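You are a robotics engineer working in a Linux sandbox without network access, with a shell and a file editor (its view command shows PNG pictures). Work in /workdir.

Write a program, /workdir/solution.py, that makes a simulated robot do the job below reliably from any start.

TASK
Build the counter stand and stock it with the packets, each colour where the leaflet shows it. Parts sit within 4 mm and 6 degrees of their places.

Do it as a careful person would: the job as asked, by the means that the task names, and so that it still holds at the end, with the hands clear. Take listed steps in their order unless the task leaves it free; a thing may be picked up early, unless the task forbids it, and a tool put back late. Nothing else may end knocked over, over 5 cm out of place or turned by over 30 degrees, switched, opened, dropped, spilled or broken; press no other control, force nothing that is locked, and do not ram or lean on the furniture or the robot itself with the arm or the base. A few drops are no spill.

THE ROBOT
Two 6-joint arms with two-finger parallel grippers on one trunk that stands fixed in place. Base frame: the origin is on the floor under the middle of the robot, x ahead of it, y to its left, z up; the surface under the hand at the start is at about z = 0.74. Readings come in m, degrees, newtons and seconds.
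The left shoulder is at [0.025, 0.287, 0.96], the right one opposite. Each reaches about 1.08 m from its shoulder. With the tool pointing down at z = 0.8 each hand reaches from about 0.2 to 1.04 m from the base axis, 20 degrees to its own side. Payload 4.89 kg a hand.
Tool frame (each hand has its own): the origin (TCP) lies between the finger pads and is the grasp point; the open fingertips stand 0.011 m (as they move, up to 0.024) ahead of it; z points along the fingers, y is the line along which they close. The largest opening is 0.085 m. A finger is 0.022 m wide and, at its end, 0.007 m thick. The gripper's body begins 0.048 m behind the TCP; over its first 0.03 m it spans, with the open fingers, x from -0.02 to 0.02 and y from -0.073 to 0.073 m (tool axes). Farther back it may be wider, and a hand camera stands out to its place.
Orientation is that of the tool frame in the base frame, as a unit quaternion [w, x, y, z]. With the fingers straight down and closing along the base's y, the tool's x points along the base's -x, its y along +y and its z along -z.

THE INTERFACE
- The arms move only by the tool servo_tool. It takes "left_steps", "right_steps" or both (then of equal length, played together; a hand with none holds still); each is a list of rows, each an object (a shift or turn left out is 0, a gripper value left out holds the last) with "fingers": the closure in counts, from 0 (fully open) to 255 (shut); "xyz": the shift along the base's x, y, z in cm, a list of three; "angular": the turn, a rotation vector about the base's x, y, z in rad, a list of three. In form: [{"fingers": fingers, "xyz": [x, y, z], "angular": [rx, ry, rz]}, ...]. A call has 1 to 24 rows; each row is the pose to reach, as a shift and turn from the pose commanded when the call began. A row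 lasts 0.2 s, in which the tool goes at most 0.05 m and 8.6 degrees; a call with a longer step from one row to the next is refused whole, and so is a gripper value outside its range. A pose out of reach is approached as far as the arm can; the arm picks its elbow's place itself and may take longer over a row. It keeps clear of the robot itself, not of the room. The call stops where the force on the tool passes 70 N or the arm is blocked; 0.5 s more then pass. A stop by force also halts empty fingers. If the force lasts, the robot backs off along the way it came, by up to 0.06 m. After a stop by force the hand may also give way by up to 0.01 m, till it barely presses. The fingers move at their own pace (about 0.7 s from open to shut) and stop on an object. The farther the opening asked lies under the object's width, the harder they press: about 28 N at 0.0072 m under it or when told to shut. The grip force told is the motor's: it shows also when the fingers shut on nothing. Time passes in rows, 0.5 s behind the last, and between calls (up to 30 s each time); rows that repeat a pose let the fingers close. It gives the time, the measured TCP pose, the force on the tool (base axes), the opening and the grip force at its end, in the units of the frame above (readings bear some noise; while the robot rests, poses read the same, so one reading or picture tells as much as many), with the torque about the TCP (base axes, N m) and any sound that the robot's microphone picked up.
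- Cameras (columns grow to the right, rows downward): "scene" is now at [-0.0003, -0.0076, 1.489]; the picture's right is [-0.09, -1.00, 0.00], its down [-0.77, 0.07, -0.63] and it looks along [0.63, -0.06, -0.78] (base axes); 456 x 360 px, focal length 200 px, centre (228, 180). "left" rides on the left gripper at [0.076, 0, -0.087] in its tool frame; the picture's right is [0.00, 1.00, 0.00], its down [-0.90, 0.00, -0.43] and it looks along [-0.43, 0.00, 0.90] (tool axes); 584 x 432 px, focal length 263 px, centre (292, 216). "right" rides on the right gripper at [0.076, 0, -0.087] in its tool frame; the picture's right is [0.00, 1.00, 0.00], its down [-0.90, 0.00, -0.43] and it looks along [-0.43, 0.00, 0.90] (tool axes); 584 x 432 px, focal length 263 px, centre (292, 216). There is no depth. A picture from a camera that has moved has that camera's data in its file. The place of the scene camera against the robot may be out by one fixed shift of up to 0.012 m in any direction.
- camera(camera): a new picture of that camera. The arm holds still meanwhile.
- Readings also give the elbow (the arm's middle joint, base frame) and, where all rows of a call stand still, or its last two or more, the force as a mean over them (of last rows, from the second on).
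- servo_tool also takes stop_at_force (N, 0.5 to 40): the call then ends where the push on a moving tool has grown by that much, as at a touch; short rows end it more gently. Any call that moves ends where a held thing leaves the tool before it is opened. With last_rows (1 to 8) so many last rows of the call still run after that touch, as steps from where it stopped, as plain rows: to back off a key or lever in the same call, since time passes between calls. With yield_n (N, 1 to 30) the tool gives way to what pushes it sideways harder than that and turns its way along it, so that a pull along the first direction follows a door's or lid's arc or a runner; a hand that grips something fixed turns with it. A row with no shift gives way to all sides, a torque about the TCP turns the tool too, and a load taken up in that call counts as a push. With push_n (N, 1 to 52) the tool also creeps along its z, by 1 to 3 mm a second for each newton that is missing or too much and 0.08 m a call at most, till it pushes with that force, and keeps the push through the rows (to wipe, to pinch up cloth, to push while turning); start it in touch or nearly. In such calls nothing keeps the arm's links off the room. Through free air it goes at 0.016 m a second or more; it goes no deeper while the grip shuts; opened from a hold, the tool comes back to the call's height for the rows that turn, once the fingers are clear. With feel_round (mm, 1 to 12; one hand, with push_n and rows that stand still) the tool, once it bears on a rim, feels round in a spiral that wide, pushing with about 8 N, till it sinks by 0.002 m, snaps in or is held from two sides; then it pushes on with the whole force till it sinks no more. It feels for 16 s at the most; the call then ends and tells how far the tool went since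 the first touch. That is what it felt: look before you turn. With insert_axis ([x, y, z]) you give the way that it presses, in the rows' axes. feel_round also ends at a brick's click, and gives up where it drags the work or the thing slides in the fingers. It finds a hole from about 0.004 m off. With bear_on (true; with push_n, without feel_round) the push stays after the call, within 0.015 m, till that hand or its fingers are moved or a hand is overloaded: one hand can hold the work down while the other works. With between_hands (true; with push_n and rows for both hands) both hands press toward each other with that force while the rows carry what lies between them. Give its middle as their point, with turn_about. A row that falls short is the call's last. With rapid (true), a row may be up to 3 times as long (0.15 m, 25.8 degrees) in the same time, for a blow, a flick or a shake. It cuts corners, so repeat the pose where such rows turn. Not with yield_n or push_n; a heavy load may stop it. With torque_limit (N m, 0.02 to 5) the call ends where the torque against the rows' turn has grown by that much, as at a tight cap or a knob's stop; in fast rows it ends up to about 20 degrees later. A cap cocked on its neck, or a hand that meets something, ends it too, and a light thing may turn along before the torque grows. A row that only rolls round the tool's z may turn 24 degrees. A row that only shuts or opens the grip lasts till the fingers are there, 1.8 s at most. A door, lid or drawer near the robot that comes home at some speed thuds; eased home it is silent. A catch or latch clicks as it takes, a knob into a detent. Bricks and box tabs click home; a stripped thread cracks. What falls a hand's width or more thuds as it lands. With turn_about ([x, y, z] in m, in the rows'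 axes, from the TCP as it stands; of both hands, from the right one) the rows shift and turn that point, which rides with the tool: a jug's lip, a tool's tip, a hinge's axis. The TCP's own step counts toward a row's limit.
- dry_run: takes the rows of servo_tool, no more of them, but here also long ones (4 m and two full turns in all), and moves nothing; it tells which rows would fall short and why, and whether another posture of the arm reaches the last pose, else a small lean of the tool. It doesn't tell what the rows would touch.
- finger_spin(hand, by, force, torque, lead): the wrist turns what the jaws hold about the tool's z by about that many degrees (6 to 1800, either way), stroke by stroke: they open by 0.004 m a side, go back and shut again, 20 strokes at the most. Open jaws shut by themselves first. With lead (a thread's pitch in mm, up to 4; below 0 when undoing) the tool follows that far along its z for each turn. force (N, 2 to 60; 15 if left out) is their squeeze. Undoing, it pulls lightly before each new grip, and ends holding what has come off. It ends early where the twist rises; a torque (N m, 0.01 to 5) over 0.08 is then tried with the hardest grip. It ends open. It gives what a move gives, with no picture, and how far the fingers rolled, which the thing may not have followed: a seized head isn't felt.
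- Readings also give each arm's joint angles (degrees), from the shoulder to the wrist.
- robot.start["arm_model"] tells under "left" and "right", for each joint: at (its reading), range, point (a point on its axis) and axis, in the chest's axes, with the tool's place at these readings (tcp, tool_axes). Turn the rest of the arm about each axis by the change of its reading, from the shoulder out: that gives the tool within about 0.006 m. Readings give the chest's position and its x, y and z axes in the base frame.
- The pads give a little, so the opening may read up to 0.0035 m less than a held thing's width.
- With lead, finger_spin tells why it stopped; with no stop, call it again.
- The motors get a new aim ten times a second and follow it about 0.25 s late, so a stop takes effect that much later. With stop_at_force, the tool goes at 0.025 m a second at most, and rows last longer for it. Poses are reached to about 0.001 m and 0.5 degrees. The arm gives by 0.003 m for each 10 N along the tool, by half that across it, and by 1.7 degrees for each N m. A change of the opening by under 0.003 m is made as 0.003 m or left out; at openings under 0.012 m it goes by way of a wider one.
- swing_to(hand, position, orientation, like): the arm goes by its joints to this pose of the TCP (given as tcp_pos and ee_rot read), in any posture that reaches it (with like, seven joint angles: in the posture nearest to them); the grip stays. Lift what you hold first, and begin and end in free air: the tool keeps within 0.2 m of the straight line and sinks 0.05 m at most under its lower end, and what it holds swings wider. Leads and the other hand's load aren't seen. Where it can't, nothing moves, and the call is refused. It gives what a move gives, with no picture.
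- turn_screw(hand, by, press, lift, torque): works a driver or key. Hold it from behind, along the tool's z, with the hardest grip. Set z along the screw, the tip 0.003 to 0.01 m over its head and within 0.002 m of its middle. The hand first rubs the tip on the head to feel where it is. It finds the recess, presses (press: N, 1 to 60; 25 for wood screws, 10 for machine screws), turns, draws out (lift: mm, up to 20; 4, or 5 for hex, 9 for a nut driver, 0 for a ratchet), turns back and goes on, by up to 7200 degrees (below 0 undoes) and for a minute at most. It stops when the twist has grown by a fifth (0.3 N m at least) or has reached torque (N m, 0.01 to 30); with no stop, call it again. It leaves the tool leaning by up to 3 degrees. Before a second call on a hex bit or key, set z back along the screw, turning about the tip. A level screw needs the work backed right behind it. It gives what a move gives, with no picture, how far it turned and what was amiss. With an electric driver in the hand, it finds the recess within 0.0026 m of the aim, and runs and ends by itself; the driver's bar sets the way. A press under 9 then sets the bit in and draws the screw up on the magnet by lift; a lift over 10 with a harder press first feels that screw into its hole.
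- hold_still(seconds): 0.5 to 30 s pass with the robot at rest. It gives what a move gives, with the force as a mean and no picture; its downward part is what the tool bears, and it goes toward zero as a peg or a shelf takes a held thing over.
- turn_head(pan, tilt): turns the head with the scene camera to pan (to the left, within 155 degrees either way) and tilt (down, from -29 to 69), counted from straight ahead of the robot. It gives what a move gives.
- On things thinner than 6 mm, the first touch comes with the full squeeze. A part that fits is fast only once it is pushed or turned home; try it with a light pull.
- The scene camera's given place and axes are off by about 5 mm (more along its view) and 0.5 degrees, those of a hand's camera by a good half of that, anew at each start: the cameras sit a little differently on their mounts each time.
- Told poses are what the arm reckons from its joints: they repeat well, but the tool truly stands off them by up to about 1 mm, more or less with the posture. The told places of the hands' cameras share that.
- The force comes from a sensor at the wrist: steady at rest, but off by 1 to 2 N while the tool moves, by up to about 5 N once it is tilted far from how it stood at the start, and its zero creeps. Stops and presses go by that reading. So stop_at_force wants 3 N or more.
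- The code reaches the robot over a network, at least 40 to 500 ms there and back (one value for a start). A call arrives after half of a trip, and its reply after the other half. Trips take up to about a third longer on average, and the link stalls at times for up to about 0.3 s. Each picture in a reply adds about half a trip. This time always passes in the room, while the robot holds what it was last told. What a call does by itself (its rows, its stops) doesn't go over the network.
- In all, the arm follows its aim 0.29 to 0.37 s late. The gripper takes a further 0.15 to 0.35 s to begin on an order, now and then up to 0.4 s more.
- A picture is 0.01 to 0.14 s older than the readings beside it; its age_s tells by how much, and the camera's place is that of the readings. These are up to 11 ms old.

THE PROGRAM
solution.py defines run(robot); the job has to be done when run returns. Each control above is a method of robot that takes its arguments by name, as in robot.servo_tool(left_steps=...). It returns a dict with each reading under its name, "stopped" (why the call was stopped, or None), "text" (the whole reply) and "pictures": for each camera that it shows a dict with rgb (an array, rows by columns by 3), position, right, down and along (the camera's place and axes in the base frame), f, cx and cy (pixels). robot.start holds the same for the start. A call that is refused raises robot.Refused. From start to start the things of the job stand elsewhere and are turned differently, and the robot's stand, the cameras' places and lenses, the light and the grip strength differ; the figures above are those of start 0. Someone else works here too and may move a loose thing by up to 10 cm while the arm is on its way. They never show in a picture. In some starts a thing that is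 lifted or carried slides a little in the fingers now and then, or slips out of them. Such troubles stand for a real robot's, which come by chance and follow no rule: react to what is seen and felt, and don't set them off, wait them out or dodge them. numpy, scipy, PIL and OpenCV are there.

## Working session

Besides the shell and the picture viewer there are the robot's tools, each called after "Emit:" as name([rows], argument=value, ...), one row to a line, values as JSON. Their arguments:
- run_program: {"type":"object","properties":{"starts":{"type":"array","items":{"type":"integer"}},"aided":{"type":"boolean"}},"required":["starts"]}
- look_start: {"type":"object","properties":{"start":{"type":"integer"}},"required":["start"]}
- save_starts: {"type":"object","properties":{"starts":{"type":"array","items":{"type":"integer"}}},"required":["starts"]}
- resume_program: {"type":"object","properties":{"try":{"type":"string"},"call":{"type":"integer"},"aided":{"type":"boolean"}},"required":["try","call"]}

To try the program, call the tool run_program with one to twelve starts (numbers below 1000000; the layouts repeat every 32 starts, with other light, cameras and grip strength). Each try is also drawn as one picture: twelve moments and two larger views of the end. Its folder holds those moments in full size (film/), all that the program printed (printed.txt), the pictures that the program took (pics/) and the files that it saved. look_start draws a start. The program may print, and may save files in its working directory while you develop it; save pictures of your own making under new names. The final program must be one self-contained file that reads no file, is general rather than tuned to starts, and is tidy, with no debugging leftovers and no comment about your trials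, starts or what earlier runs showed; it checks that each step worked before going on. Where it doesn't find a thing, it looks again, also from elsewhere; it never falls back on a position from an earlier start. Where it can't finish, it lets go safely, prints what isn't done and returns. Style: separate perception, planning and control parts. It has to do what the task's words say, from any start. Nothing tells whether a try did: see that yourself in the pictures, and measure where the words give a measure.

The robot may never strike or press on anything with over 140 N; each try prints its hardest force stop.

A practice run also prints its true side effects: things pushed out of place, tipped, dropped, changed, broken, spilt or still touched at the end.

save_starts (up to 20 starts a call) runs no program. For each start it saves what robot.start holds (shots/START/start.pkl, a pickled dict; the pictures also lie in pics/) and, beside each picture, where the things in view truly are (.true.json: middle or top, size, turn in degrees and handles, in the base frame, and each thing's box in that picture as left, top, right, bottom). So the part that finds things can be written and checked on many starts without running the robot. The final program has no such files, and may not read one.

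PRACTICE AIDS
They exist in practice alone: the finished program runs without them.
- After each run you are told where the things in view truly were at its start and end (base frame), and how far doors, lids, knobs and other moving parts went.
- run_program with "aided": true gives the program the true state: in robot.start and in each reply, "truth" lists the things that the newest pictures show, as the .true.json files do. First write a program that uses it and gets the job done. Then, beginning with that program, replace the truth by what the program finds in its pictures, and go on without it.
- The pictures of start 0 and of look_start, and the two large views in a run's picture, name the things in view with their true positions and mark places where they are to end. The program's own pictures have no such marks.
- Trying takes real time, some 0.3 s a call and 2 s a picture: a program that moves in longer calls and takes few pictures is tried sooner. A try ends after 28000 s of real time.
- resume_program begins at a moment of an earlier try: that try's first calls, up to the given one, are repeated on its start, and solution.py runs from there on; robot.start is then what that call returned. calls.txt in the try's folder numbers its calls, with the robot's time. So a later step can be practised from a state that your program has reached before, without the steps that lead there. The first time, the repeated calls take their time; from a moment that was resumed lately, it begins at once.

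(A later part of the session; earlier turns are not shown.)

```bash
cd /workdir/dev; wc -l p*.py; ls; cat mk.sh
```

```text
    93 p1_geometry.py
   280 p2_shapes.py
   358 p3_fit.py
   176 p4_find.py
   121 p4_packets.py
    81 p5_kin.py
   235 p6_plan.py
   104 p7_hand.py
   204 p8_crew.py
   188 p9_a_survey.py
   476 p9_b_handle.py
  2316 total
a.png
am.txt
b.png
bak21
bak22
cal0.pkl
dbg.py
devlib.py
ds.py
e0.py
e1.py
e2.py
e20.py
e3.py
e4.py
e5.py
e6.py
e7.py
e_drop.py
e_post.py
explib.py
feel.py
grips.py
kin0.py
m0.png
m1.png
mk.sh
moves.py
old14
p1_geometry.py
p2_shapes.py
p3_fit.py
p4_find.py
p4_packets.py
p5_kin.py
p6_plan.py
p7_hand.py
p8_crew.py
p9_a_survey.py
p9_b_handle.py
slides.py
sub.py
t.py
t1.py
t10.py
t2.py
t3.py
t4.py
t5.py
t5b.py
t6.py
t7.py
t8.py
t9.py
t_post.py
t_table.py
tab.py
tr.py
up.py
#!/bin/bash
# mk.sh [experiment]: builds solution.py, with the hooks and an experiment if given
cd /workdir/dev
if [ -n "$1" ]; then cat p[0-9]_*.py dbg.py "$@" > ../solution.py; else cat p[0-9]_*.py > ../solution.py; fi
python3 -c "import ast;ast.parse(open('/workdir/solution.py').read())"
```

```bash
cd /workdir/dev; cat p1_geometry.py p2_shapes.py
```

```text
"""Builds the counter stand and stocks it with the packets as the leaflet shows."""
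from collections import Counter
from contextlib import suppress
from dataclasses import dataclass
from functools import cache
from itertools import chain, islice, product

import cv2
import numpy as np
from scipy.ndimage import map_coordinates, maximum_filter
from scipy.spatial.distance import cdist
from scipy.spatial.transform import Rotation

# =====================================================================================
# Geometry. Poses are 4 x 4 matrices, lengths are in m and angles in degrees.
# =====================================================================================

MM = 0.001
UP = np.array([0.0, 0.0, 1.0])
TABLE = 0.74


def shift(x=0.0, y=0.0, z=0.0):
    pose = np.eye(4)
    pose[:3, 3] = x, y, z
    return pose


def turn(axis, degrees):
    pose = np.eye(4)
    pose[:3, :3] = Rotation.from_euler(axis, degrees, degrees=True).as_matrix()
    return pose


def twist(vectors):
    """The pose of a shift and a rotation vector, six numbers in all; or a row of such poses."""
    poses = np.tile(np.eye(4), (*vectors.shape[:-1], 1, 1))
    poses[..., :3, 3] = vectors[..., :3]
    poses[..., :3, :3] = Rotation.from_rotvec(vectors[..., 3:]).as_matrix()
    return poses


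def untwist(pose):
    return np.r_[pose[:3, 3], Rotation.from_matrix(pose[:3, :3]).as_rotvec()]


def inverse(pose):
    result = np.eye(4)
    result[:3, :3] = pose[:3, :3].T
    result[:3, 3] = -pose[:3, :3].T @ pose[:3, 3]
    return result


def apply(pose, points):
    return np.asarray(points) @ pose[:3, :3].T + pose[:3, 3]


def upright(x, y, z, yaw=0.0):
    return shift(x, y, z) @ turn("z", yaw)


def moved(pose, x=0.0, y=0.0, z=0.0):
    """The pose shifted along the base's axes."""
    return shift(x, y, z) @ pose


def yaw_of(pose):
    return float(np.degrees(np.arctan2(pose[1, 0] - pose[0, 1], pose[0, 0] + pose[1, 1])))


def lean_of(pose):
    return float(np.degrees(np.arccos(np.clip(pose[2, 2], -1, 1))))


def wrap(degrees, period=360.0):
    return (degrees + period / 2) % period - period / 2


def gap(a, b):
    """How far two poses are apart: (distance, angle)."""
    between = untwist(inverse(a) @ b)
    return float(np.linalg.norm(between[:3])), float(np.degrees(np.linalg.norm(between[3:])))


def unit(vectors):
    return vectors / np.maximum(np.linalg.norm(vectors, axis=-1, keepdims=True), 1e-12)


def dot(first, second):
    return (first * second).sum(-1)


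DOWN = turn("y", 180)


# =====================================================================================
# The parts. Each frame has z up and, in the finished stand, x pointing to the back.
# =====================================================================================

def hues(colours):
    """ln(red / green) and ln(green / blue)."""
    r, g, b = np.moveaxis(np.log(np.maximum(colours, 0) + 6), -1, 0)
    return r - g, g - b


@dataclass(frozen=True)
class Tint:
    """A kind of colour: the ranges of both hues, its darkest level, and the level from which it bleaches."""
    red: tuple
    yellow: tuple
    darkest: float = 30
    bleached: float = 999

    def __call__(self, colours):
        """How well each colour fits, from 0 to 1."""
        share = np.clip((colours.max(-1) - self.darkest) / 15, 0, 1)
        for value, (low, high) in zip(hues(colours), (self.red, self.yellow)):
            share = share * np.clip(0.5 + np.minimum(value - low, high - value) / 0.05, 0, 1)
        return np.maximum(share, np.clip((colours.min(-1) - self.bleached) / 10, 0, 1))


WOOD = Tint((-0.02, 0.45), (0.25, 0.9))
CREAM = Tint((0.0, 0.15), (0.085, 0.24), darkest=70, bleached=222)
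CRIMSON = Tint((0.36, 1.3), (-0.36, 0.1))
PINK = Tint((0.42, 1.4), (-0.65, -0.17))
GREEN = Tint((-1.3, -0.3), (0.22, 0.9))
WHITE = Tint((-0.06, 0.09), (-0.05, 0.15), darkest=70, bleached=222)
TABLE_GREEN = Tint((-0.25, -0.1), (0.08, 0.24))
TABLE_HUES = np.array([-0.147, 0.145])

WOOD_LIGHT = np.array([1.0, 0.0, -0.5])
CREAM_LIGHT = np.array([0.15, 0.3, 0.55])


def block(x0, x1, y0, y1, z0, z1):
    """A box given in mm, as its lowest and highest corner in m."""
    return np.sort(np.array([[x0, y0, z0], [x1, y1, z1]], float), axis=0) * MM


def within(points, boxes, margin=0.0):
    if not len(boxes):
        return np.zeros(len(points), bool)
    spots = points[:, None, :]
    return ((spots > boxes[:, 0] - margin) & (spots < boxes[:, 1] + margin)).all(2).any(1)


def lattice(low, high, step):
    """Points that fill a box, corners included, at most a step apart."""
    counts = np.ceil((high - low) / step).astype(int) + 1
    return np.array(list(product(*(np.linspace(a, b, n) for a, b, n in zip(low, high, counts)))))


class Shape:
    """Boxes, holes and upright cylinders of one tint, with sample points along their edges.

    With light, the upper face at each edge is brighter, in that mix of the colour channels,
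    than what lies beside it. Without, only the outline counts. Boxes of film show no edges
    and hide nothing. The shape is the same after a turn of period degrees about z.
    """

    def __init__(self, name, tint=None, solids=(), holes=(), rods=(), rings=(), film=(), light=None, period=360):
        self.name, self.tint, self.light, self.period = name, tint, light, period
        self.solids = np.array(solids).reshape(-1, 2, 3)
        self.holes = np.array(holes).reshape(-1, 2, 3)
        self.rods = np.array(rods, float).reshape(-1, 5) * MM
        self.opaque = np.concatenate([self.solids, self._rod_boxes(0.7)])
        self.blocks = np.concatenate([self.solids, self._rod_boxes(0.9), np.reshape(film, (-1, 2, 3))])
        self.bounds = np.array([self.blocks[:, 0].min(0), self.blocks[:, 1].max(0)])
        self.middle = self.bounds.mean(0)
        if tint is not None:
            samples = self._creases() + [sample for ring in rings for sample in self._ring(*ring)]
            self.creases = np.array(samples).reshape(-1, 4, 3)
            self.skin = np.concatenate([lattice(*corners, 0.012) for corners in self.blocks])

    def _rod_boxes(self, share):
        return np.reshape([[[x - share * r, y - share * r, z0], [x + share * r, y + share * r, z1]]
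                           for x, y, r, z0, z1 in self.rods], (-1, 2, 3))

    def _filled(self, points):
        return within(points, self.solids) & ~within(points, self.holes)

    def _creases(self):
        """(point, tangent, face normal, face normal) along every outer edge of the boxes."""
        axes, samples = np.eye(3), {}
        signs = list(product((-1, 1), repeat=2))
        for corners, along in product(np.concatenate([self.solids, self.holes]), range(3)):
            a, b = [k for k in (2, 1, 0) if k != along]
            low, high = corners[:, along]
            count = round(2.5 * np.sqrt((high - low) / MM))
            for i, j in product((0, 1), repeat=2):
                points = np.zeros((count, 3))
                points[:, along] = low + (high - low) * (np.arange(count) + 2) / (count + 3)
                points[:, a], points[:, b] = corners[i, a], corners[j, b]
                filled = np.array([self._filled(points + 1e-4 * (s * axes[a] + t * axes[b]))
                                   for s, t in signs]).T
                for point, quadrants in zip(points, filled):
                    if quadrants.sum() == 1:
                        s, t = signs[quadrants.argmax()]
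                        key = (along, *np.round(point / 2e-4))
                        samples[key] = point, axes[along], -s * axes[a], -t * axes[b]
        return list(samples.values())

    @staticmethod
    def _ring(x, y, z, radius, outward):
        angles = np.linspace(0, 2 * np.pi, max(12, round(4 * radius)), endpoint=False)
        rays = np.c_[np.cos(angles), np.sin(angles), np.zeros(len(angles))]
        return [((np.array([x, y, z]) + radius * ray) * MM, np.cross(UP, ray), UP, outward * ray)
                for ray in rays]

    def edges(self, eye, up):
        """Points, tangents and outward directions of the edges that face the eye."""
        points, tangents, first, second = self.creases.transpose(1, 0, 2)
        sight = unit(eye - points)
        facing = (sight * first).sum(1), (sight * second).sum(1)
        both = (facing[0] > 0.03) & (facing[1] > 0.03)
        leads = np.where(both, first @ up > second @ up, facing[0] > facing[1])
        lit = (np.maximum(first @ up, second @ up) > 0.7) & (np.where(leads, *facing) > 0.2)
        keep = np.where(both, lit & (self.light is not None), np.maximum(*facing) > 0.12)
        groups = [(points[keep], tangents[keep], np.where(leads[:, None], second, first)[keep])]
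        for x, y, radius, z0, z1 in self.rods:
            heights = np.arange(z0 + 0.002, z1 - 0.001, 0.003)
            to_eye = np.array([eye[0] - x, eye[1] - y, 0.0])
            distance = np.linalg.norm(to_eye)
            near = radius / max(distance, radius)
            for side in (-1, 1) if near < 0.35 else ():
                ray = (near * to_eye + side * np.sqrt(1 - near ** 2) * np.cross(UP, to_eye)) / distance
                line = np.array([x, y, 0.0]) + radius * ray + heights[:, None] * UP
                groups.append((line, np.tile(UP, (len(line), 1)), np.tile(ray, (len(line), 1))))
        return [np.concatenate(column) for column in zip(*groups)]

    def edge_strength(self, points, colours):
        """How strongly each row of colours, taken half a pixel apart, steps off the shape."""
        steps = colours[:, :-2] - colours[:, 2:]
        if self.light is not None:
            return dot(steps, self.light(points).reshape(-1, 1, 3))
        share = np.pad(self.tint(colours), ((0, 0), (3, 3)), mode="edge")
        gate = share[:, :-8] * (1 if len(self.rods) else 1 - share[:, 8:])
        return 0.7 * np.linalg.norm(steps, axis=2) * cv2.dilate(gate.astype(np.float32), np.ones((1, 5)))


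class Packet(Shape):
    """A ring biscuit in clear film, with a round sticker that is brighter than the rest in that mix."""

    def __init__(self, colour, tint, mix):
        self.mix = np.array(mix)
        super().__init__(f"{colour} packet", tint, rings=[(0, 0, 17, 13, 1)], light=lambda _: self.mix, period=90,
                         film=[block(-30, 30, -29, 29, 6.5, 10.5), block(-15, 15, -15, 15, 0, 17)])


class PalePacket(Packet):
    """Its sticker may look lighter or darker than the biscuit, or the same; so the biscuit's outline counts too."""

    def edges(self, eye, up):
        _, tangents, _, rays = self.creases.transpose(1, 0, 2)
        hubs = 0.0108 * rays + 0.0085 * UP
        sight = unit(eye - hubs)
        outward = unit(rays * sight[:, 2:] - UP * dot(rays, sight)[:, None]) * np.sign(eye[2])
        outline = hubs + 0.0082 * outward, np.cross(sight, outward), outward
        return [np.concatenate(column) for column in zip(super().edges(eye, up), outline)]

    def edge_strength(self, points, colours):
        return 0.5 * np.linalg.norm(colours[:, :-2] - colours[:, 2:], axis=2)


def pocket_row(x, bottom, floor, top):
    walls = block(x - 37, x + 37, -107, 107, bottom, top)
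    return walls, [block(x - 33, x + 33, y - 33, y + 33, floor, top) for y in (-70, 0, 70)]


def base_shape():
    walls, pockets = pocket_row(-94, 12, 13, 24)
    slots = [block(-27.55, 73.55, y - 3.55, y + 3.55, 0, 12.6) for y in (-117, 117)]
    return Shape("base", WOOD, [block(-135, 135, -133, 133, 0, 12.6), walls], pockets + slots,
                 rods=[(119.6, y, 12, 13, 41.5) for y in (-85, 85)],
                 rings=[(119.6, y, 41.5, r, s) for y in (-85, 85) for r, s in ((12, 1), (6.6, -1))],
                 light=lambda p: np.where((p[:, 2:] > 0.014) & (p[:, :1] < 0), CREAM_LIGHT, WOOD_LIGHT))


def shelf_shape():
    walls, pockets = pocket_row(0, 0, 5, 15)
    ears = [block(-20, 20, 107 * s, 127 * s, 0, 12) for s in (-1, 1)]
    slots = [block(-10.8, 10.8, 113.2 * s, 120.8 * s, 0, 12) for s in (-1, 1)]
    return Shape("shelf", CREAM, [walls] + ears, pockets + slots,
                 light=lambda _: CREAM_LIGHT, period=180)


BASE, SHELF = base_shape(), shelf_shape()
SIDE = Shape("side", CRIMSON, [block(-50, 50, -3, 3, 0, 11), block(-76, 2, -3, 3, 11, 46),
                               block(2, 76, -3, 3, 11, 81), block(-49, -29, -3, 3, 46, 60),
                               block(29, 49, -3, 3, 81, 95)])
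POST = Shape("post", WOOD, rods=[(0, 0, 6, 0, 115), (0, 0, 4, 115, 132)], rings=[(0, 0, 132, 3, 1)], period=0)
HEADER = Shape("header", CRIMSON, [block(-7, 7, -110, 110, 0, 60)], period=180)
PACKETS = (Packet("green", GREEN, (-1, 1, 0)), PalePacket("white", WHITE, (0.3, 0.4, 0.3)),
           Packet("pink", PINK, (0.7, -0.7, 0)))


def resting(shape, axis, *angles):
    """The shape's poses after these turns, resting on z = 0 with its middle over the origin."""
    poses = [turn(axis, angle) @ shift(*-shape.middle) for angle in angles]
    return [moved(pose, z=-apply(pose, shape.skin)[:, 2].min()) for pose in poses]


def look_alikes(shape):
    """The turns about its middle after which the shape is easily mistaken for itself."""
    turns = {BASE: [turn("z", angle) for angle in (90, 180, 270)]}
    turns |= dict.fromkeys((SHELF, POST, HEADER), [turn("x", 180)])
    return [shift(*shape.middle) @ turned @ shift(*-shape.middle) for turned in turns.get(shape, ())]


RESTS = {shape: resting(shape, "x", 0) for shape in (SHELF, *PACKETS)} | {
    SIDE: resting(SIDE, "x", 90, -90), POST: resting(POST, "x", 90),
    HEADER: resting(HEADER, "y", 0, 90, -90) + resting(HEADER, "x", 90, -90)}


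def tray_shape(x, y):
    rims = [block(s * x, s * (x - 6), -y, y, 0, 14) for s in (-1, 1)]
    rims += [block(-x, x, s * y, s * (y - 6), 0, 14) for s in (-1, 1)]
    return Shape("tray", solids=[block(-x, x, -y, y, 0, 3.5)] + rims)


TRAY_FLOOR = TABLE + 0.0037
PARTS_TRAY, PACKET_TRAY = tray_shape(154, 162), tray_shape(158, 134)
HOLDERS = {SIDE: Shape("rack", solids=[block(-57, 57, 4 * s, 10 * s, 0, 11) for s in (-1, 1)]),
           POST: Shape("holder", solids=[block(-13, 13, -13, 13, 0, 22)]),
           HEADER: Shape("holder", solids=[block(8 * s, 17 * s, -118, 118, 0, 10) for s in (-1, 1)])}
LEAFLET = Shape("leaflet", solids=[block(0, 120, -220, 220, 0, 305)])
UNKNOWN = Shape("things not yet seen", solids=[block(0, 800, 0, 1230, 0, 145), block(640, 800, 0, 600, 0, 280)])
ROOM = Shape("room", solids=[block(-30, 830, -30, 2200, -200, 0), block(790, 1000, -200, 2200, 0, 1200),
                             block(-400, 1000, -200, 10, 0, 1200)])
TRUNK = Shape("trunk", solids=[block(-300, 180, -600, 600, 0, 820), block(-20, 140, -500, 500, 820, 1030)])


@dataclass(frozen=True, eq=False)
class Place:
    """Where a part belongs on the base, how far it is slid down into its seat, and onto which parts."""
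    name: str
    shape: Shape
    pose: np.ndarray
    depth: float
    supports: tuple = ()

    def seats(self):
        """The part's poses on the base that all come to the same."""
        return [self.pose @ turn("z", angle) for angle in range(0, 360, self.shape.period or 30)]

    def seat_like(self, pose):
        return min(self.seats(), key=lambda seat: gap(seat, pose)[1])

    def holds(self, pose):
        """Whether a thing with this pose on the base is in the place."""
        offset = inverse(self.seat_like(pose)) @ pose
        if self.shape in PACKETS:
            return (np.abs(offset[:3, 3]) < (0.0055, 0.0055, 0.003)).all()
        straight = lean_of(offset) < 4 if self.shape is POST else gap(offset, np.eye(4))[1] < 3
        return straight and np.linalg.norm(offset[:3, 3]) < 0.0035


SIDES = tuple(Place(f"{name} side", SIDE, shift(0.023, y, 0.0016), 0.011)
              for name, y in (("right", -0.117), ("left", 0.117)))
SHELVES = tuple(Place(f"{name} shelf", SHELF, shift(x, 0, z), 0.014, SIDES)
                for name, x, z in (("lower", -0.016, 0.0476), ("upper", 0.062, 0.0826)))
POSTS = tuple(Place(f"{name} post", POST, shift(0.1196, y, 0.0126), 0.029)
              for name, y in (("right", -0.085), ("left", 0.085)))
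SIGN = Place("header", HEADER, shift(0.1196, 0, 0.1276), 0.018, POSTS)
ASSEMBLY = (*SIDES, *SHELVES, *POSTS, SIGN)


def pockets(rows):
    """The places of the packets, from the right, given their shapes in rows from the front and from the left."""
    levels = (("front", -0.094, 0.0126, 0.0114), ("middle", -0.016, 0.0526, 0.01), ("back", 0.062, 0.0876, 0.01))
    return [Place(f"{row[index].name} at the {level} {column}", row[index], shift(x, y, z), depth)
            for index, column, y in ((2, "right", -0.07), (1, "centre", 0), (0, "left", 0.07))
            for (level, x, z, depth), row in zip(levels, rows)]
```

```bash
cd /workdir/dev; cat p8_crew.py
```

```text
# =====================================================================================
# Control, second part: both hands among the things on the table.
# =====================================================================================

OPEN = 0.085


class Scene:
    """What is known of the things on the table."""

    def __init__(self):
        self.corner = self.base = self.leaflet = self.packet_tray = None
        self.fixtures, self.loose, self.mounted = [], [], {}

    @property
    def area(self):
        return np.array([self.corner + 0.03, self.corner + TABLE_SIZE - 0.03])

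    @property
    def holders(self):
        return [body for body in self.fixtures if body.shape in HOLDERS.values()]

    def things(self, *but):
        return [body for body in (self.base, *self.mounted.values(), *self.loose)
                if body is not None and not body.lost and body not in but]

    def bodies(self, *but):
        return self.things(*but) + self.fixtures

    def stand(self):
        """The base and what is mounted on it, with how far each may be from where it was last seen."""
        play = {SIDE: sigmas(0.3, 0.3, 0.2, 0.7, 0.1, 0.2), SHELF: sigmas(0.4, 0.4, 0.3, 0.1, 0.2, 0.2),
                POST: sigmas(0.3, 0.3, 0.3, 0.7, 0.7), HEADER: sigmas(1, 1, 0.3, 0.1, 0.7, 0.4)}
        return {self.base: sigmas(2, 2, 1, 0.15, 0.15, 0.5)} | {
            body: play.get(body.shape, sigmas(0.5, 0.5, 0.5)) for body in self.mounted.values()}

    def mount(self, place, body, pose):
        self.loose.remove(body)
        self.mounted[place], body.parent, body.pose = body, self.base, pose

    def unmount(self, place):
        body = self.mounted.pop(place)
        body.free()
        self.loose.append(body)
        return body

    def target(self, place, seat):
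        """Where on the base the part is to sit, given how the parts that carry it truly stand."""
        if not place.supports:
            return seat
        pins = [np.array([place.pose[0, 3], support.pose[1, 3], place.pose[2, 3] + place.depth])
                for support in place.supports]
        poses = [self.mounted[support].pose for support in place.supports]
        right, left = (apply(pose @ inverse(support.seat_like(pose)), pin)
                       for support, pose, pin in zip(place.supports, poses, pins))
        offset = (right + left - sum(pins)) / 2
        return moved(seat, *offset[:2]) @ turn("z", np.degrees(np.arctan2(right[0] - left[0], left[1] - right[1])))

    def sits(self, place):
        """Whether the last fit showed the thing in its place."""
        body = self.mounted[place]
        return place.holds(body.pose) and body.matched > 0.5

    def astray(self, place):
        """Whether the last fit showed that the thing is no longer in its place."""
        body = self.mounted[place]
        if any(place in other.supports for other in self.mounted):
            return False
        return body.seen > 60 and (body.matched < 0.25 or body.matched > 0.6 and not place.holds(body.pose))

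    def on_stand(self, body):
        """Whether a loose body lies over the base."""
        skin = apply(inverse(self.base.pose) @ body.pose, body.shape.skin)
        return (np.abs(skin[:, :2]) < BASE.bounds[1, :2]).all(1).mean() > 0.2

    def settle(self, body):
        """Sets a body that lies about level on the table or in a tray exactly so; lifts any other out of its support."""
        up, middle, skin = body.pose[2, :3], body.shape.middle, body.shape.skin
        level = body.pose @ shift(*middle) @ twist(np.r_[0, 0, 0, np.cross(np.round(up), up)]) @ shift(*-middle)
        trays = [tray for tray in self.fixtures if tray.shape in (PARTS_TRAY, PACKET_TRAY)]
        in_tray = any((np.abs(apply(inverse(tray.pose), body.centre)) < tray.shape.bounds[1])[:2].all() for tray in trays)
        rise = (TRAY_FLOOR if in_tray else TABLE) - apply(level, skin)[:, 2].min()
        if np.abs(up).max() > np.cos(np.radians(3)) and abs(rise) < 0.004:
            body.pose = moved(level, z=rise)
        else:
            space, poses = Space(self.bodies(body)), [moved(body.pose, z=z * MM) for z in range(5)]
            body.pose = next((pose for pose in poses if space.room_for(apply(pose, skin)) > -MM / 2), body.pose)

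    def free_spots(self, body):
        """A few spots of table top with room for the body, the nearest to the base's front first."""
        others = Space([other for other in self.bodies(body) if other.shape is not ROOM], {})
        radius = np.linalg.norm(body.shape.bounds[1] - body.shape.middle) + 0.03
        spots = lattice(self.corner + (radius, 0.25), self.corner + TABLE_SIZE - 0.2, 0.03)
        front = apply(self.base.pose, (-0.25, 0, 0))[:2]
        taken = []
        for spot in sorted(spots, key=lambda spot: np.linalg.norm(spot - front)):
            apart = all(np.linalg.norm(spot - other) > 0.15 for other in taken)
            if len(taken) < 3 and apart and others.clearance(np.array([[*spot, TABLE + 0.005, radius]])) > 0:
                taken.append(spot)
        return taken

    def resting_places(self, body):
        """Poses in which the body could rest on free table top."""
        return [upright(*spot, TABLE, yaw) @ rest
                for spot, rest, yaw in product(self.free_spots(body), RESTS[body.shape], range(0, 360, 45))]


class Crew:
    """Moves the hands without touching anything, and looks with them."""

    def __init__(self, robot, scene):
        self.robot, self.scene = robot, scene
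        readings = dict(robot.start)
        self.hands = [Hand(robot, name, readings) for name in ("left", "right")]

    def other(self, hand):
        return self.hands[hand is self.hands[0]]

    def hand_of(self, arm):
        return next(hand for hand in self.hands if hand.arm is arm)

    def nearest(self, point):
        """The empty hand whose shoulder is nearest to the point."""
        return min((hand for hand in self.hands if hand.load is None),
                   key=lambda hand: np.linalg.norm(hand.arm.shoulder - point))

    @property
    def tools(self):
        return {hand.name: hand.pose for hand in self.hands}

    def space(self, hand, coming=()):
        """What the hand has to keep clear of: things, and the other arm as it is and in its coming poses."""
        other = self.other(hand)
        arm = [other.arm.spheres(pose, other.opening) for pose in (other.pose, *coming)]
        return Space(self.scene.bodies(hand.load), self.tools, arm)

    def try_travel(self, hand, goal, opening=None):
        """Brings the hand to the goal, with this opening if one is given; tells whether it could."""
        mover, space = Mover(hand.arm, hand.opening if opening is None else opening, hand.load), self.space(hand)
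        route = space.clearance(mover.spheres(goal)) > 0.002 and mover.route(space, hand.aim, goal)
        if not route:
            return False
        try:
            hand.go(*route, fingers=None if opening is None else counts_for(opening))
        except OutOfReach:
            return False
        return True

    def travel(self, hand, goal, opening=None):
        """Brings the hand to the goal, sending the other one aside if it is in the way."""
        if self.try_travel(hand, goal, opening):
            return
        self.park(self.other(hand))
        if not self.try_travel(hand, goal, opening):
            self.park(hand)
            if not self.try_travel(hand, goal, opening):
                raise Setback(f"no clear way for the {hand.name} hand")

    def park(self, hand):
        """Takes the hand out to its own side; with a load, no farther than the table goes."""
        right, left = self.scene.corner[1] + np.array([0.24, TABLE_SIZE[1] - 0.2])
        y = max(-0.52, right) if hand.side < 0 else 0.56 if hand.load is None else left
        for x, z in ((0.44, 1.04), (0.5, 1.1)):
            if self.try_travel(hand, shift(x, y, z) @ DOWN):
                return

    def withdraw(self, hand):
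        """Lifts the hand until it and its load are clear of things."""
        mover, space = Mover(hand.arm, hand.opening, hand.load), Space(self.scene.bodies(hand.load), self.tools)
        tools = [moved(hand.aim, z=z) for z in np.arange(0, 0.13, 0.01)]
        tools = tools[:1] + [tool for tool in tools[1:] if hand.arm.reaches(tool, 0.004)]
        goal = next((tool for tool in tools if space.clearance(mover.spheres(tool)) > 0.006), tools[-1])
        if goal is not tools[0]:
            hand.go(goal, pace=0.012)

    def look(self, hand):
        other = self.other(hand)
        picture = self.robot.camera(camera=hand.name)["pictures"][hand.name]
        return View(hand.camera, picture, self.tools, hand.opening, other.arm.spheres(other.pose, other.opening))

    def face(self, hand, points, distance, heading, slant, period=360, coming=(), earlier=()):
        """Brings the empty hand's camera to see the points about as wished, and not as the earlier views did.

        Tells whether it could.
        """
        def new(tool):
            rays = unit(np.array([(tool @ MOUNT)[:3, 3], *(view.pose[:3, 3] for view in earlier)]) - points.mean(0))
            return (rays[1:] @ rays[0] < np.cos(np.radians(18))).all()

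        options = viewpoints(Mover(hand.arm, OPEN), self.space(hand, coming), points, distance, heading, slant, period)
        return any(self.try_travel(hand, tool, OPEN) for tool in islice(filter(new, options), 5))

    def inspect(self, points, distance, wishes, hand=None):
        """Pictures of the points, one for each wished heading and slant, with the other hand aside."""
        hand, views = hand or self.nearest(points.mean(0)), []
        other = self.other(hand)
        if np.linalg.norm((other.pose[:3, 3] - points.mean(0))[:2]) < distance + 0.2:
            self.park(other)
        for heading, slant in wishes:
            if self.face(hand, points, distance, heading, slant, earlier=views):
                views.append(self.look(hand))
        return views
```

```bash
cd /workdir/dev; cat p9_b_handle.py
```

```text
# =====================================================================================
# The job, second part: building the stand.
# =====================================================================================

TRIES_IN_A_ROW, MOST_TRIES = 3, 9
TWO_HANDED = sigmas(1.2, 1.2, 1.2, 0.2, 0.2, 0.2)
FEELING = sorted((0.9 * MM * np.array(spot) for spot in product(range(-2, 3), repeat=2) if np.hypot(*spot) < 2.5),
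                 key=np.linalg.norm)


def broad_side(skin):
    """The heading, within a half turn, of a look at the broad side of these points."""
    x, y = np.linalg.svd(skin[:, :2] - skin[:, :2].mean(0), full_matrices=False)[2][1]
    return wrap(np.degrees(np.arctan2(y, x)), 180)


class Builder:
    """Takes a part, lines it up by sight, seats it and checks it; after a setback it tries again."""

    margins = (0.002, 0.0)

    def __init__(self, crew, survey):
        self.crew, self.scene, self.survey = crew, crew.scene, survey
        self.places, self.tries, self.failed = (), Counter(), []
        self.hand, self.body, self.move = crew.hands[0], None, None
        self.origin = self.grip = self.bound_for = self.seat = None

    @property
    def vacant(self):
        return [place for place in self.places if place not in self.scene.mounted]

    def work_through(self, places):
        """Fills the places and ends with empty hands; tells whether all of them are filled."""
        self.places = places
        while self.vacant and self.tries[place := self.next_place()] < MOST_TRIES:
            try:
                self.fill(place)
            except Setback as setback:
                print(f"{place.name}: {setback}")
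                self.tries[place] += 1
                self.recover(start_over=self.tries[place] % TRIES_IN_A_ROW == 0)
        self.unload()
        return not self.vacant

    def next_place(self):
        return self.vacant[0]

    def fill(self, place):
        if self.scene.base.lost:
            self.locate(self.scene.base)
        if not self.grip_serves(place):
            self.unload()
            self.clear_away(place)
            self.fetch(place)
        if self.hand.load is not None:
            self.line_up(lambda: self.scene.base.pose @ self.scene.target(place, self.seat), place.depth)
            self.set_in(self.scene.base.pose @ self.scene.target(place, self.seat), place.depth)
            self.leave(place)

    def recover(self, start_over):
        """Gets the hands clear. After a fall, or to start over, it also sees how the stand has fared."""
        if self.move is not None and not self.move.body.lost:
            self.failed.append(self.move)
        try:
            self.crew.park(self.crew.other(self.hand))
            self.crew.withdraw(self.hand)
            fallen = self.body in self.scene.loose and self.body.lost
            if start_over:
                self.unload()
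            if fallen:
                self.survey.seek(self.body)
            if fallen or start_over:
                self.review()
        except Setback as setback:
            print(f"While recovering: {setback}")

    def review(self):
        """Checks the stand, and counts what has left its place as loose again."""
        self.survey.check_stand()
        for place in list(self.scene.mounted)[::-1]:
            if self.scene.astray(place):
                body = self.scene.unmount(place)
                body.lost = body.matched < 0.6

    # Choosing and planning -------------------------------------------------------------

    def grip_serves(self, place):
        """Whether the hand holds a thing for the place in a grip that suits one of its seats; chooses that seat."""
        if self.hand.load is None or self.bound_for is not place:
            return False
        seats = sorted(self.seats(place), key=lambda seat: gap(seat, self.seat)[1])
        self.seat = next((seat for seat in seats if self.can_set(self.scene.base.pose @ seat)), None)
        return self.seat is not None

    def in_the_way(self, body, place):
        """Whether the part lies on the stand, or might lie anywhere."""
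        return body.lost or self.scene.on_stand(body)

    def clear_away(self, place):
        """Takes what has fallen in the way, and belongs elsewhere, off the stand."""
        for body in list(self.scene.loose):
            home = next((other for other in self.vacant if other.shape is body.shape), None)
            for _ in range(3):
                if home is not None and body.shape is not place.shape and self.in_the_way(body, place):
                    self.locate(body)
                    if self.adopt(body) or not self.in_the_way(body, place):
                        break
                    self.relay(body, home)

    def fetch(self, place):
        """Takes a loose thing in a grip that can bring it to the place, unless another place comes first after all."""
        self.move, body = None, self.choose(place)
        for _ in range(4):
            self.locate(body)
            if self.adopt(body) or place is not self.next_place():
                return
            move = self.plan(body, place)
            if move is not None:
                self.take(move)
                self.bound_for, self.seat = place, inverse(self.scene.base.pose) @ move.seat
                return
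            self.relay(body, place)
        raise Setback(f"no grip brings the {body.shape.name} to its place")

    def choose(self, place):
        """A thing that is in the way, or that has been in hand, or else one that can go straight to the place."""
        bodies = [body for body in self.scene.loose if body.shape is place.shape]
        known = [body for body in bodies if not body.lost]
        first = [body for body in bodies if self.in_the_way(body, place)]
        first += [body for body in known if body is self.body and self.tries[place] < TRIES_IN_A_ROW]
        known.sort(key=lambda body: sum(move.body is body for move in self.failed))
        return next(chain(first, (body for body in known if self.plan(body, place) is not None), known, bodies))

    def locate(self, body):
        """Measures how the body lies, and looks for it if it isn't there. A post may have rolled under a shelf."""
        while (body.lost or not self.survey.examine(body)) and not self.survey.seek(body):
            if body.shape is not POST or not self.uncover():
                raise Setback(f"the {body.shape.name} was not found")

    def uncover(self):
        """Takes the top shelf off again, if there is an empty one; tells whether there was."""
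        shelves = [place for place in SHELVES if place in self.scene.mounted]
        if not shelves or any(place.shape in PACKETS for place in self.scene.mounted):
            return False
        self.relay(self.scene.unmount(shelves[-1]), shelves[-1])
        return True

    def adopt(self, body):
        """Counts the body as mounted if it sits in a vacant place; tells whether it does."""
        pose = inverse(self.scene.base.pose) @ body.pose
        for place in self.vacant:
            if place.shape is body.shape and place.holds(pose):
                self.scene.mount(place, body, pose)
                return True
        return False

    def seats(self, place):
        return place.seats()

    def ways(self, body, grasps, seats):
        arms, space = [hand.arm for hand in self.crew.hands], Space(self.scene.bodies(body))
        for margin in self.margins:
            yield from moves(arms, body, grasps, seats, space, margin, self.failed)

    def plan(self, body, place):
        seats = [self.scene.base.pose @ seat for seat in self.seats(place)]
        return next(self.ways(body, GRASPS[body.shape], seats), None)

    def stopover(self, body, place, grasps, seats):
        """A move to one of these poses; if there is one, to a pose from which a grip leads on to the place."""
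        start, tried = body.pose, {}
        for move in list(islice(self.ways(body, grasps, seats), 1500)):
            if id(move.seat) not in tried:
                tried[id(move.seat)], body.pose = move, move.seat
                onward = self.plan(body, place)
                body.pose = start
                if onward is not None:
                    return move
        return next(iter(tried.values()), None)

    def relay(self, body, place):
        """Sets the body down on free table top or, if the fingers can't get round it, draws it along."""
        if move := self.stopover(body, place, GRASPS[body.shape], self.scene.resting_places(body)):
            self.take(move)
            self.set_down(move.seat)
        elif move := self.stopover(body, place, touches(body), self.slides(body, place)):
            self.drag(move)
        elif not (self.scene.on_stand(body) and self.uncover()):
            raise Setback(f"the fingers can't get at the {body.shape.name}")
        self.move, self.failed = None, []

    def slides(self, body, place):
        return slides(body, Space(self.scene.bodies(body)))

    # Taking things ---------------------------------------------------------------------

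    @staticmethod
    def lose(body):
        body.lost = True
        raise Setback(f"the {body.shape.name} is not where it was")

    def approach(self, move):
        """Brings the fingers over the body; tells the tool's pose at it, and how far above that the tool is."""
        body, grasp = move.body, move.grasp
        self.move, self.body, self.hand, self.bound_for = move, body, self.crew.hand_of(move.arm), None
        rise = headroom(apply(body.pose, body.shape.skin), body.pose @ grasp.tool, grasp.opening)
        self.crew.travel(self.hand, backed_off(body.pose @ grasp.tool, rise), grasp.opening)
        self.confirm(body, self.crew.look(self.hand))
        self.hand.go(backed_off(body.pose @ grasp.tool, rise))
        return body.pose @ grasp.tool, rise

    def confirm(self, body, view):
        """Makes sure, from right above it, that the body is still there."""
        fit({body: play_at_rest(body)}, [view], self.scene.bodies())
        if body.seen > 20 and body.matched < 0.35:
            self.lose(body)

    def take(self, move):
        tool, rise = self.approach(move)
        hand, body, grasp = self.hand, move.body, move.grasp
        if hand.feel_down(tool, [*np.linspace(rise, 0, int(rise / 0.005) + 2)[1:], 0], 5, way_out(tool)):
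            if hand.pose[2, 3] - tool[2, 3] > 0.002:
                hand.go(backed_off(tool, rise), pace=0.012)
                raise Setback(f"the fingers met something at the {body.shape.name}")
            hand.go(backed_off(hand.pose, tip_of(grasp.width) - tip_of(grasp.opening) + 0.0005))
        least_width = self.squeeze()
        if not least_width < hand.opening < grasp.width + 0.004:
            hand.set_opening(grasp.opening)
            hand.go(backed_off(tool, rise), pace=0.012)
            raise Setback(f"the fingers missed the {body.shape.name}")
        self.origin = body.pose
        hand.take_up(body, least_width)
        self.grip = body.pose
        hand.go(moved(hand.aim, z=0.04), pace=0.012)

    def squeeze(self):
        """Closes the fingers; tells the least opening that they can have with the thing between them."""
        self.hand.set_opening(0)
        return self.move.grasp.width - 0.003

    def drag(self, move):
        """Draws the body along under the shut fingertips, pressing lightly."""
        tool, rise = self.approach(move)
        hand, body = self.hand, move.body
        hand.go(moved(tool, z=0.005), pace=0.008)
        if hand.feel_down(tool, np.arange(4.5, -6, -0.5) * MM, 3):
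            hand.play(hand.way([moved(hand.aim, *(move.seat - body.pose)[:3, 3])], 0.005), push_n=4)
            body.pose = move.seat
        hand.go(moved(hand.aim, z=rise), pace=0.012)

    # Placing things --------------------------------------------------------------------

    def tool_for(self, pose):
        """The tool's pose when what it holds has this pose."""
        return pose @ inverse(self.hand.load.pose)

    def can_set(self, pose):
        """Whether the hand, as it now grips, has the reach and the room to set what it holds in this pose."""
        hand, tool = self.hand, self.tool_for(pose)
        space = Space(self.scene.bodies(hand.load), self.crew.tools)
        reached = hand.arm.reaches([tool, moved(tool, z=0.04)], 0.003)
        return reached and space.clearance(hand.arm.spheres(tool, hand.opening)) > -0.005

    def goal_for(self, pose):
        if not self.can_set(pose):
            raise Setback(f"the {self.hand.load.shape.name} has slid too far in the fingers")
        return self.tool_for(pose)

    def halting_height(self, goal, hover):
        """How far over the goal the held part would still be clear if it had slid in the fingers on its way."""
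        hand, space = self.hand, Space(self.scene.bodies(self.hand.load), self.crew.tools)
        skin = apply(goal @ hand.load.pose, hand.load.shape.skin)
        heights = [z for z in np.arange(hover, 0.13, 0.01) if hand.arm.reaches(moved(goal, z=z), 0.008)] or [hover]
        return next((z for z in heights if space.room_for(skin + z * UP) > 0.04), heights[-1])

    def line_up(self, target, depth):
        """Brings the held thing right over the pose that target() tells, with the other hand watching."""
        hand, other, base = self.hand, self.crew.other(self.hand), self.scene.base
        body, hover = hand.load, depth + 0.009
        body.pose = self.grip
        self.measure([hand])
        self.crew.withdraw(hand)
        goal = self.goal_for(target())
        height = self.halting_height(goal, hover)
        self.crew.travel(hand, moved(goal, z=max(height, hover + 0.011)))
        hand.go(moved(goal, z=height), pace=0.01)
        watching = self.crew.face(other, *self.watch(apply(moved(target(), z=hover), body.shape.skin)),
                                  coming=[goal, moved(goal, z=0.09)])
        for _ in range(6):
            self.measure([hand, other] if watching else [hand])
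            if base.seen > 200 and base.matched < 0.4:
                self.lose(base)
            goal = self.goal_for(target())
            distance, angle = gap(hand.pose @ body.pose, moved(goal, z=hover) @ body.pose)
            hand.go(*(moved(goal, z=z) for z in sorted({height, hover}, reverse=True)), pace=0.008)
            height = hover
            if distance < 0.002 and angle < 1:
                return

    def watch(self, skin):
        """What the other hand is to see, and from where: facing the held part's broad side."""
        closing = np.degrees(np.arctan2(self.hand.pose[1, 1], self.hand.pose[0, 1]))
        heading = closing if self.hand.load.shape is POST else broad_side(skin)
        return skin[skin[:, 2] <= np.median(skin[:, 2])][::3], 0.27, heading, 55, 180

    def measure(self, hands):
        """Fits the held thing, and the stand, to what these hands see. The pads keep it to their plane."""
        body, views = self.hand.load, [self.crew.look(hand) for hand in hands]
        body.pose = twist(untwist(body.pose @ self.move.grasp.tool) * (1, 0, 1, 0, 1, 0)) @ inverse(self.move.grasp.tool)
        options = dict(reaches=(9, 7, 5, 3, 2, 2), sway=TWO_HANDED, anchor=views[0])
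        fit_widely(body, play_in_grip(body), views, self.scene.bodies(), **options)
        fit({body: play_in_grip(body)} | self.scene.stand(), views, self.scene.bodies(), **options)
        if len(views) > 1 and body.matched > 0.75:
            self.grip = body.pose

    def lower(self, pose, depth):
        """Lowers the held thing toward this pose, feeling about for the way in if it lands on a rim."""
        hand, goal = self.hand, self.tool_for(pose)
        for dx, dy in FEELING:
            spot = moved(goal, dx, dy)
            if dx or dy:
                hand.play([moved(hand.aim, z=0.003), moved(spot, z=hand.aim[2, 3] - goal[2, 3] + 0.003)])
            heights = [*np.arange(hand.aim[2, 3] - goal[2, 3], depth + 0.003, -0.0025),
                       *(depth + np.arange(2, -4, -1) * MM), *np.arange(depth - 0.005, -0.003, -0.002)]
            hand.feel_down(spot, heights, 4)
            if hand.pose[2, 3] - goal[2, 3] < depth - 0.003:
                return spot
        raise Setback("it missed its seat")

    def set_in(self, pose, depth):
        """Lowers the part into its seat and presses it home."""
        hand, goal = self.hand, self.lower(pose, depth)
        hand.feel_down(goal, np.arange(hand.pose[2, 3] - goal[2, 3], -0.01, -0.0015), 18)
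        if hand.pose[2, 3] - goal[2, 3] > depth / 2:
            raise Setback("it did not go home")
        hand.play([hand.pose] * 2)

    def let_go(self):
        """Opens the fingers and lifts them clear."""
        hand, body, opening = self.hand, self.hand.give_up(), self.move.grasp.opening
        rise = headroom(apply(body.pose, body.shape.skin), hand.aim, opening)
        hand.set_opening(opening)
        hand.go(backed_off(hand.aim, rise), pace=0.02)

    def leave(self, place):
        """Lets go, and makes sure that the thing sits in its place."""
        body, pose = self.hand.load, self.scene.target(place, self.seat)
        self.let_go()
        self.scene.mount(place, body, moved(pose, z=place.pose[2, 3] - pose[2, 3]))
        views = [self.crew.look(hand) for hand in (self.hand, self.crew.other(self.hand))]
        fit(self.scene.stand() | {body: play_in_seat(body)}, views, self.scene.bodies(),
            sway=TWO_HANDED, anchor=views[0])
        if not self.scene.sits(place):
            self.survey.check_stand()
        if not self.scene.sits(place):
            self.scene.unmount(place).lost = body.matched < 0.6
            raise Setback("it does not sit right")

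    def set_down(self, rest):
        """Lays the held thing down in this pose."""
        body = self.hand.load
        self.line_up(lambda: rest, 0.022)
        self.lower(rest, 0.008)
        self.let_go()
        body.pose = rest

    def unload(self):
        """Lays what the hand holds back where it came from, or else lowers it as it is onto free table top."""
        hand, body = self.hand, self.hand.load
        if body is not None:
            with suppress(Setback):
                self.set_down(self.origin)
        if hand.load is not None:
            with suppress(Setback):
                self.crew.withdraw(hand)
                middle = apply(hand.aim @ body.pose, body.shape.middle)
                for spot in self.scene.free_spots(body):
                    if self.crew.try_travel(hand, moved(hand.aim, *np.r_[spot, TABLE + 0.13] - middle)):
                        break
                hand.feel_down(hand.aim, -np.arange(0.003, 0.4, 0.003), 4)
            if hand.load is not None:
                self.let_go()
            body.lost = True


# =====================================================================================
# The job, third part: stocking the stand.
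# =====================================================================================

class Stocker(Builder):
    """Takes a packet lightly by two edges of its film, and lets it into its pocket from the walls' height."""

    margins = (0.0015,)

    def next_place(self):
        """Puts a pocket that gives trouble off until the others are filled."""
        return min(self.vacant, key=lambda place: self.tries[place] // TRIES_IN_A_ROW)

    def in_the_way(self, body, place):
        """Whether the packet lies over the pocket."""
        return not body.lost and np.abs(self.way_home(body, place)).max() < 0.04

    def way_home(self, body, place):
        return (self.scene.base.pose @ place.pose - body.pose)[:3, 3]

    def seats(self, place):
        return [moved(seat, z=place.depth - 0.001) for seat in place.seats()]

    def slides(self, body, place):
        """A packet that hangs on the wall of its pocket is drawn into it."""
        if self.in_the_way(body, place):
            return [moved(body.pose, *self.way_home(body, place)[:2])]
        return super().slides(body, place)

    def confirm(self, body, view):
        start = body.pose
        fit({body: sigmas(3, 3, 0.1)}, [view])
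        if body.seen > 20 and body.matched < 0.45 or gap(start, body.pose)[0] > 0.007:
            self.lose(body)
        body.pose = body.pose @ turn("z", film_yaw(body, self.survey.close_ups + [view]))

    def squeeze(self):
        self.hand.set_opening(0.052)
        return 0.054

    def tool_for(self, pose):
        """Allows for a slide across the fingers only: their tips have to stay above the pocket's walls."""
        held = inverse(self.move.grasp.tool)
        slide = (inverse(held) @ self.hand.load.pose)[:3, 3] * (1, 1, 0)
        return pose @ inverse(held @ shift(*slide))

    def halting_height(self, goal, hover):
        return hover

    def line_up(self, target, depth):
        super().line_up(target, 0.01)

    def watch(self, skin):
        return skin[::8], 0.3, 55 * self.hand.side, 45, 360

    def set_in(self, pose, depth):
        hand, goal = self.hand, self.tool_for(pose)
        hand.feel_down(goal, [*np.arange(hand.pose[2, 3] - goal[2, 3], 0, -0.0025)[1:], 0, 0], 3.5)
        if hand.pose[2, 3] - goal[2, 3] > 0.005:
            raise Setback("it met something above its pocket")


# =====================================================================================
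# The job as a whole.
# =====================================================================================

def run(robot):
    scene = Scene()
    crew = Crew(robot, scene)
    survey = Survey(crew)
    builder, stocker = Builder(crew, survey), Stocker(crew, survey)
    stock = None
    try:
        survey.carry_out()
        for _ in range(3):
            if not builder.work_through(ASSEMBLY):
                break
            stock = stock or survey.read_leaflet()
            stocker.work_through(stock)
            stocker.review()
            if len(scene.mounted) == len(ASSEMBLY) + len(stock):
                break
        for hand in crew.hands:
            crew.park(hand)
    except Setback as setback:
        print(f"Stopped: {setback}.")
    undone = [place.name for place in (*ASSEMBLY, *(stock or ())) if place not in scene.mounted]
    undone += [] if stock else ["packets"]
    print("Not done: " + ", ".join(undone) if undone else "The stand is built and stocked.")
```

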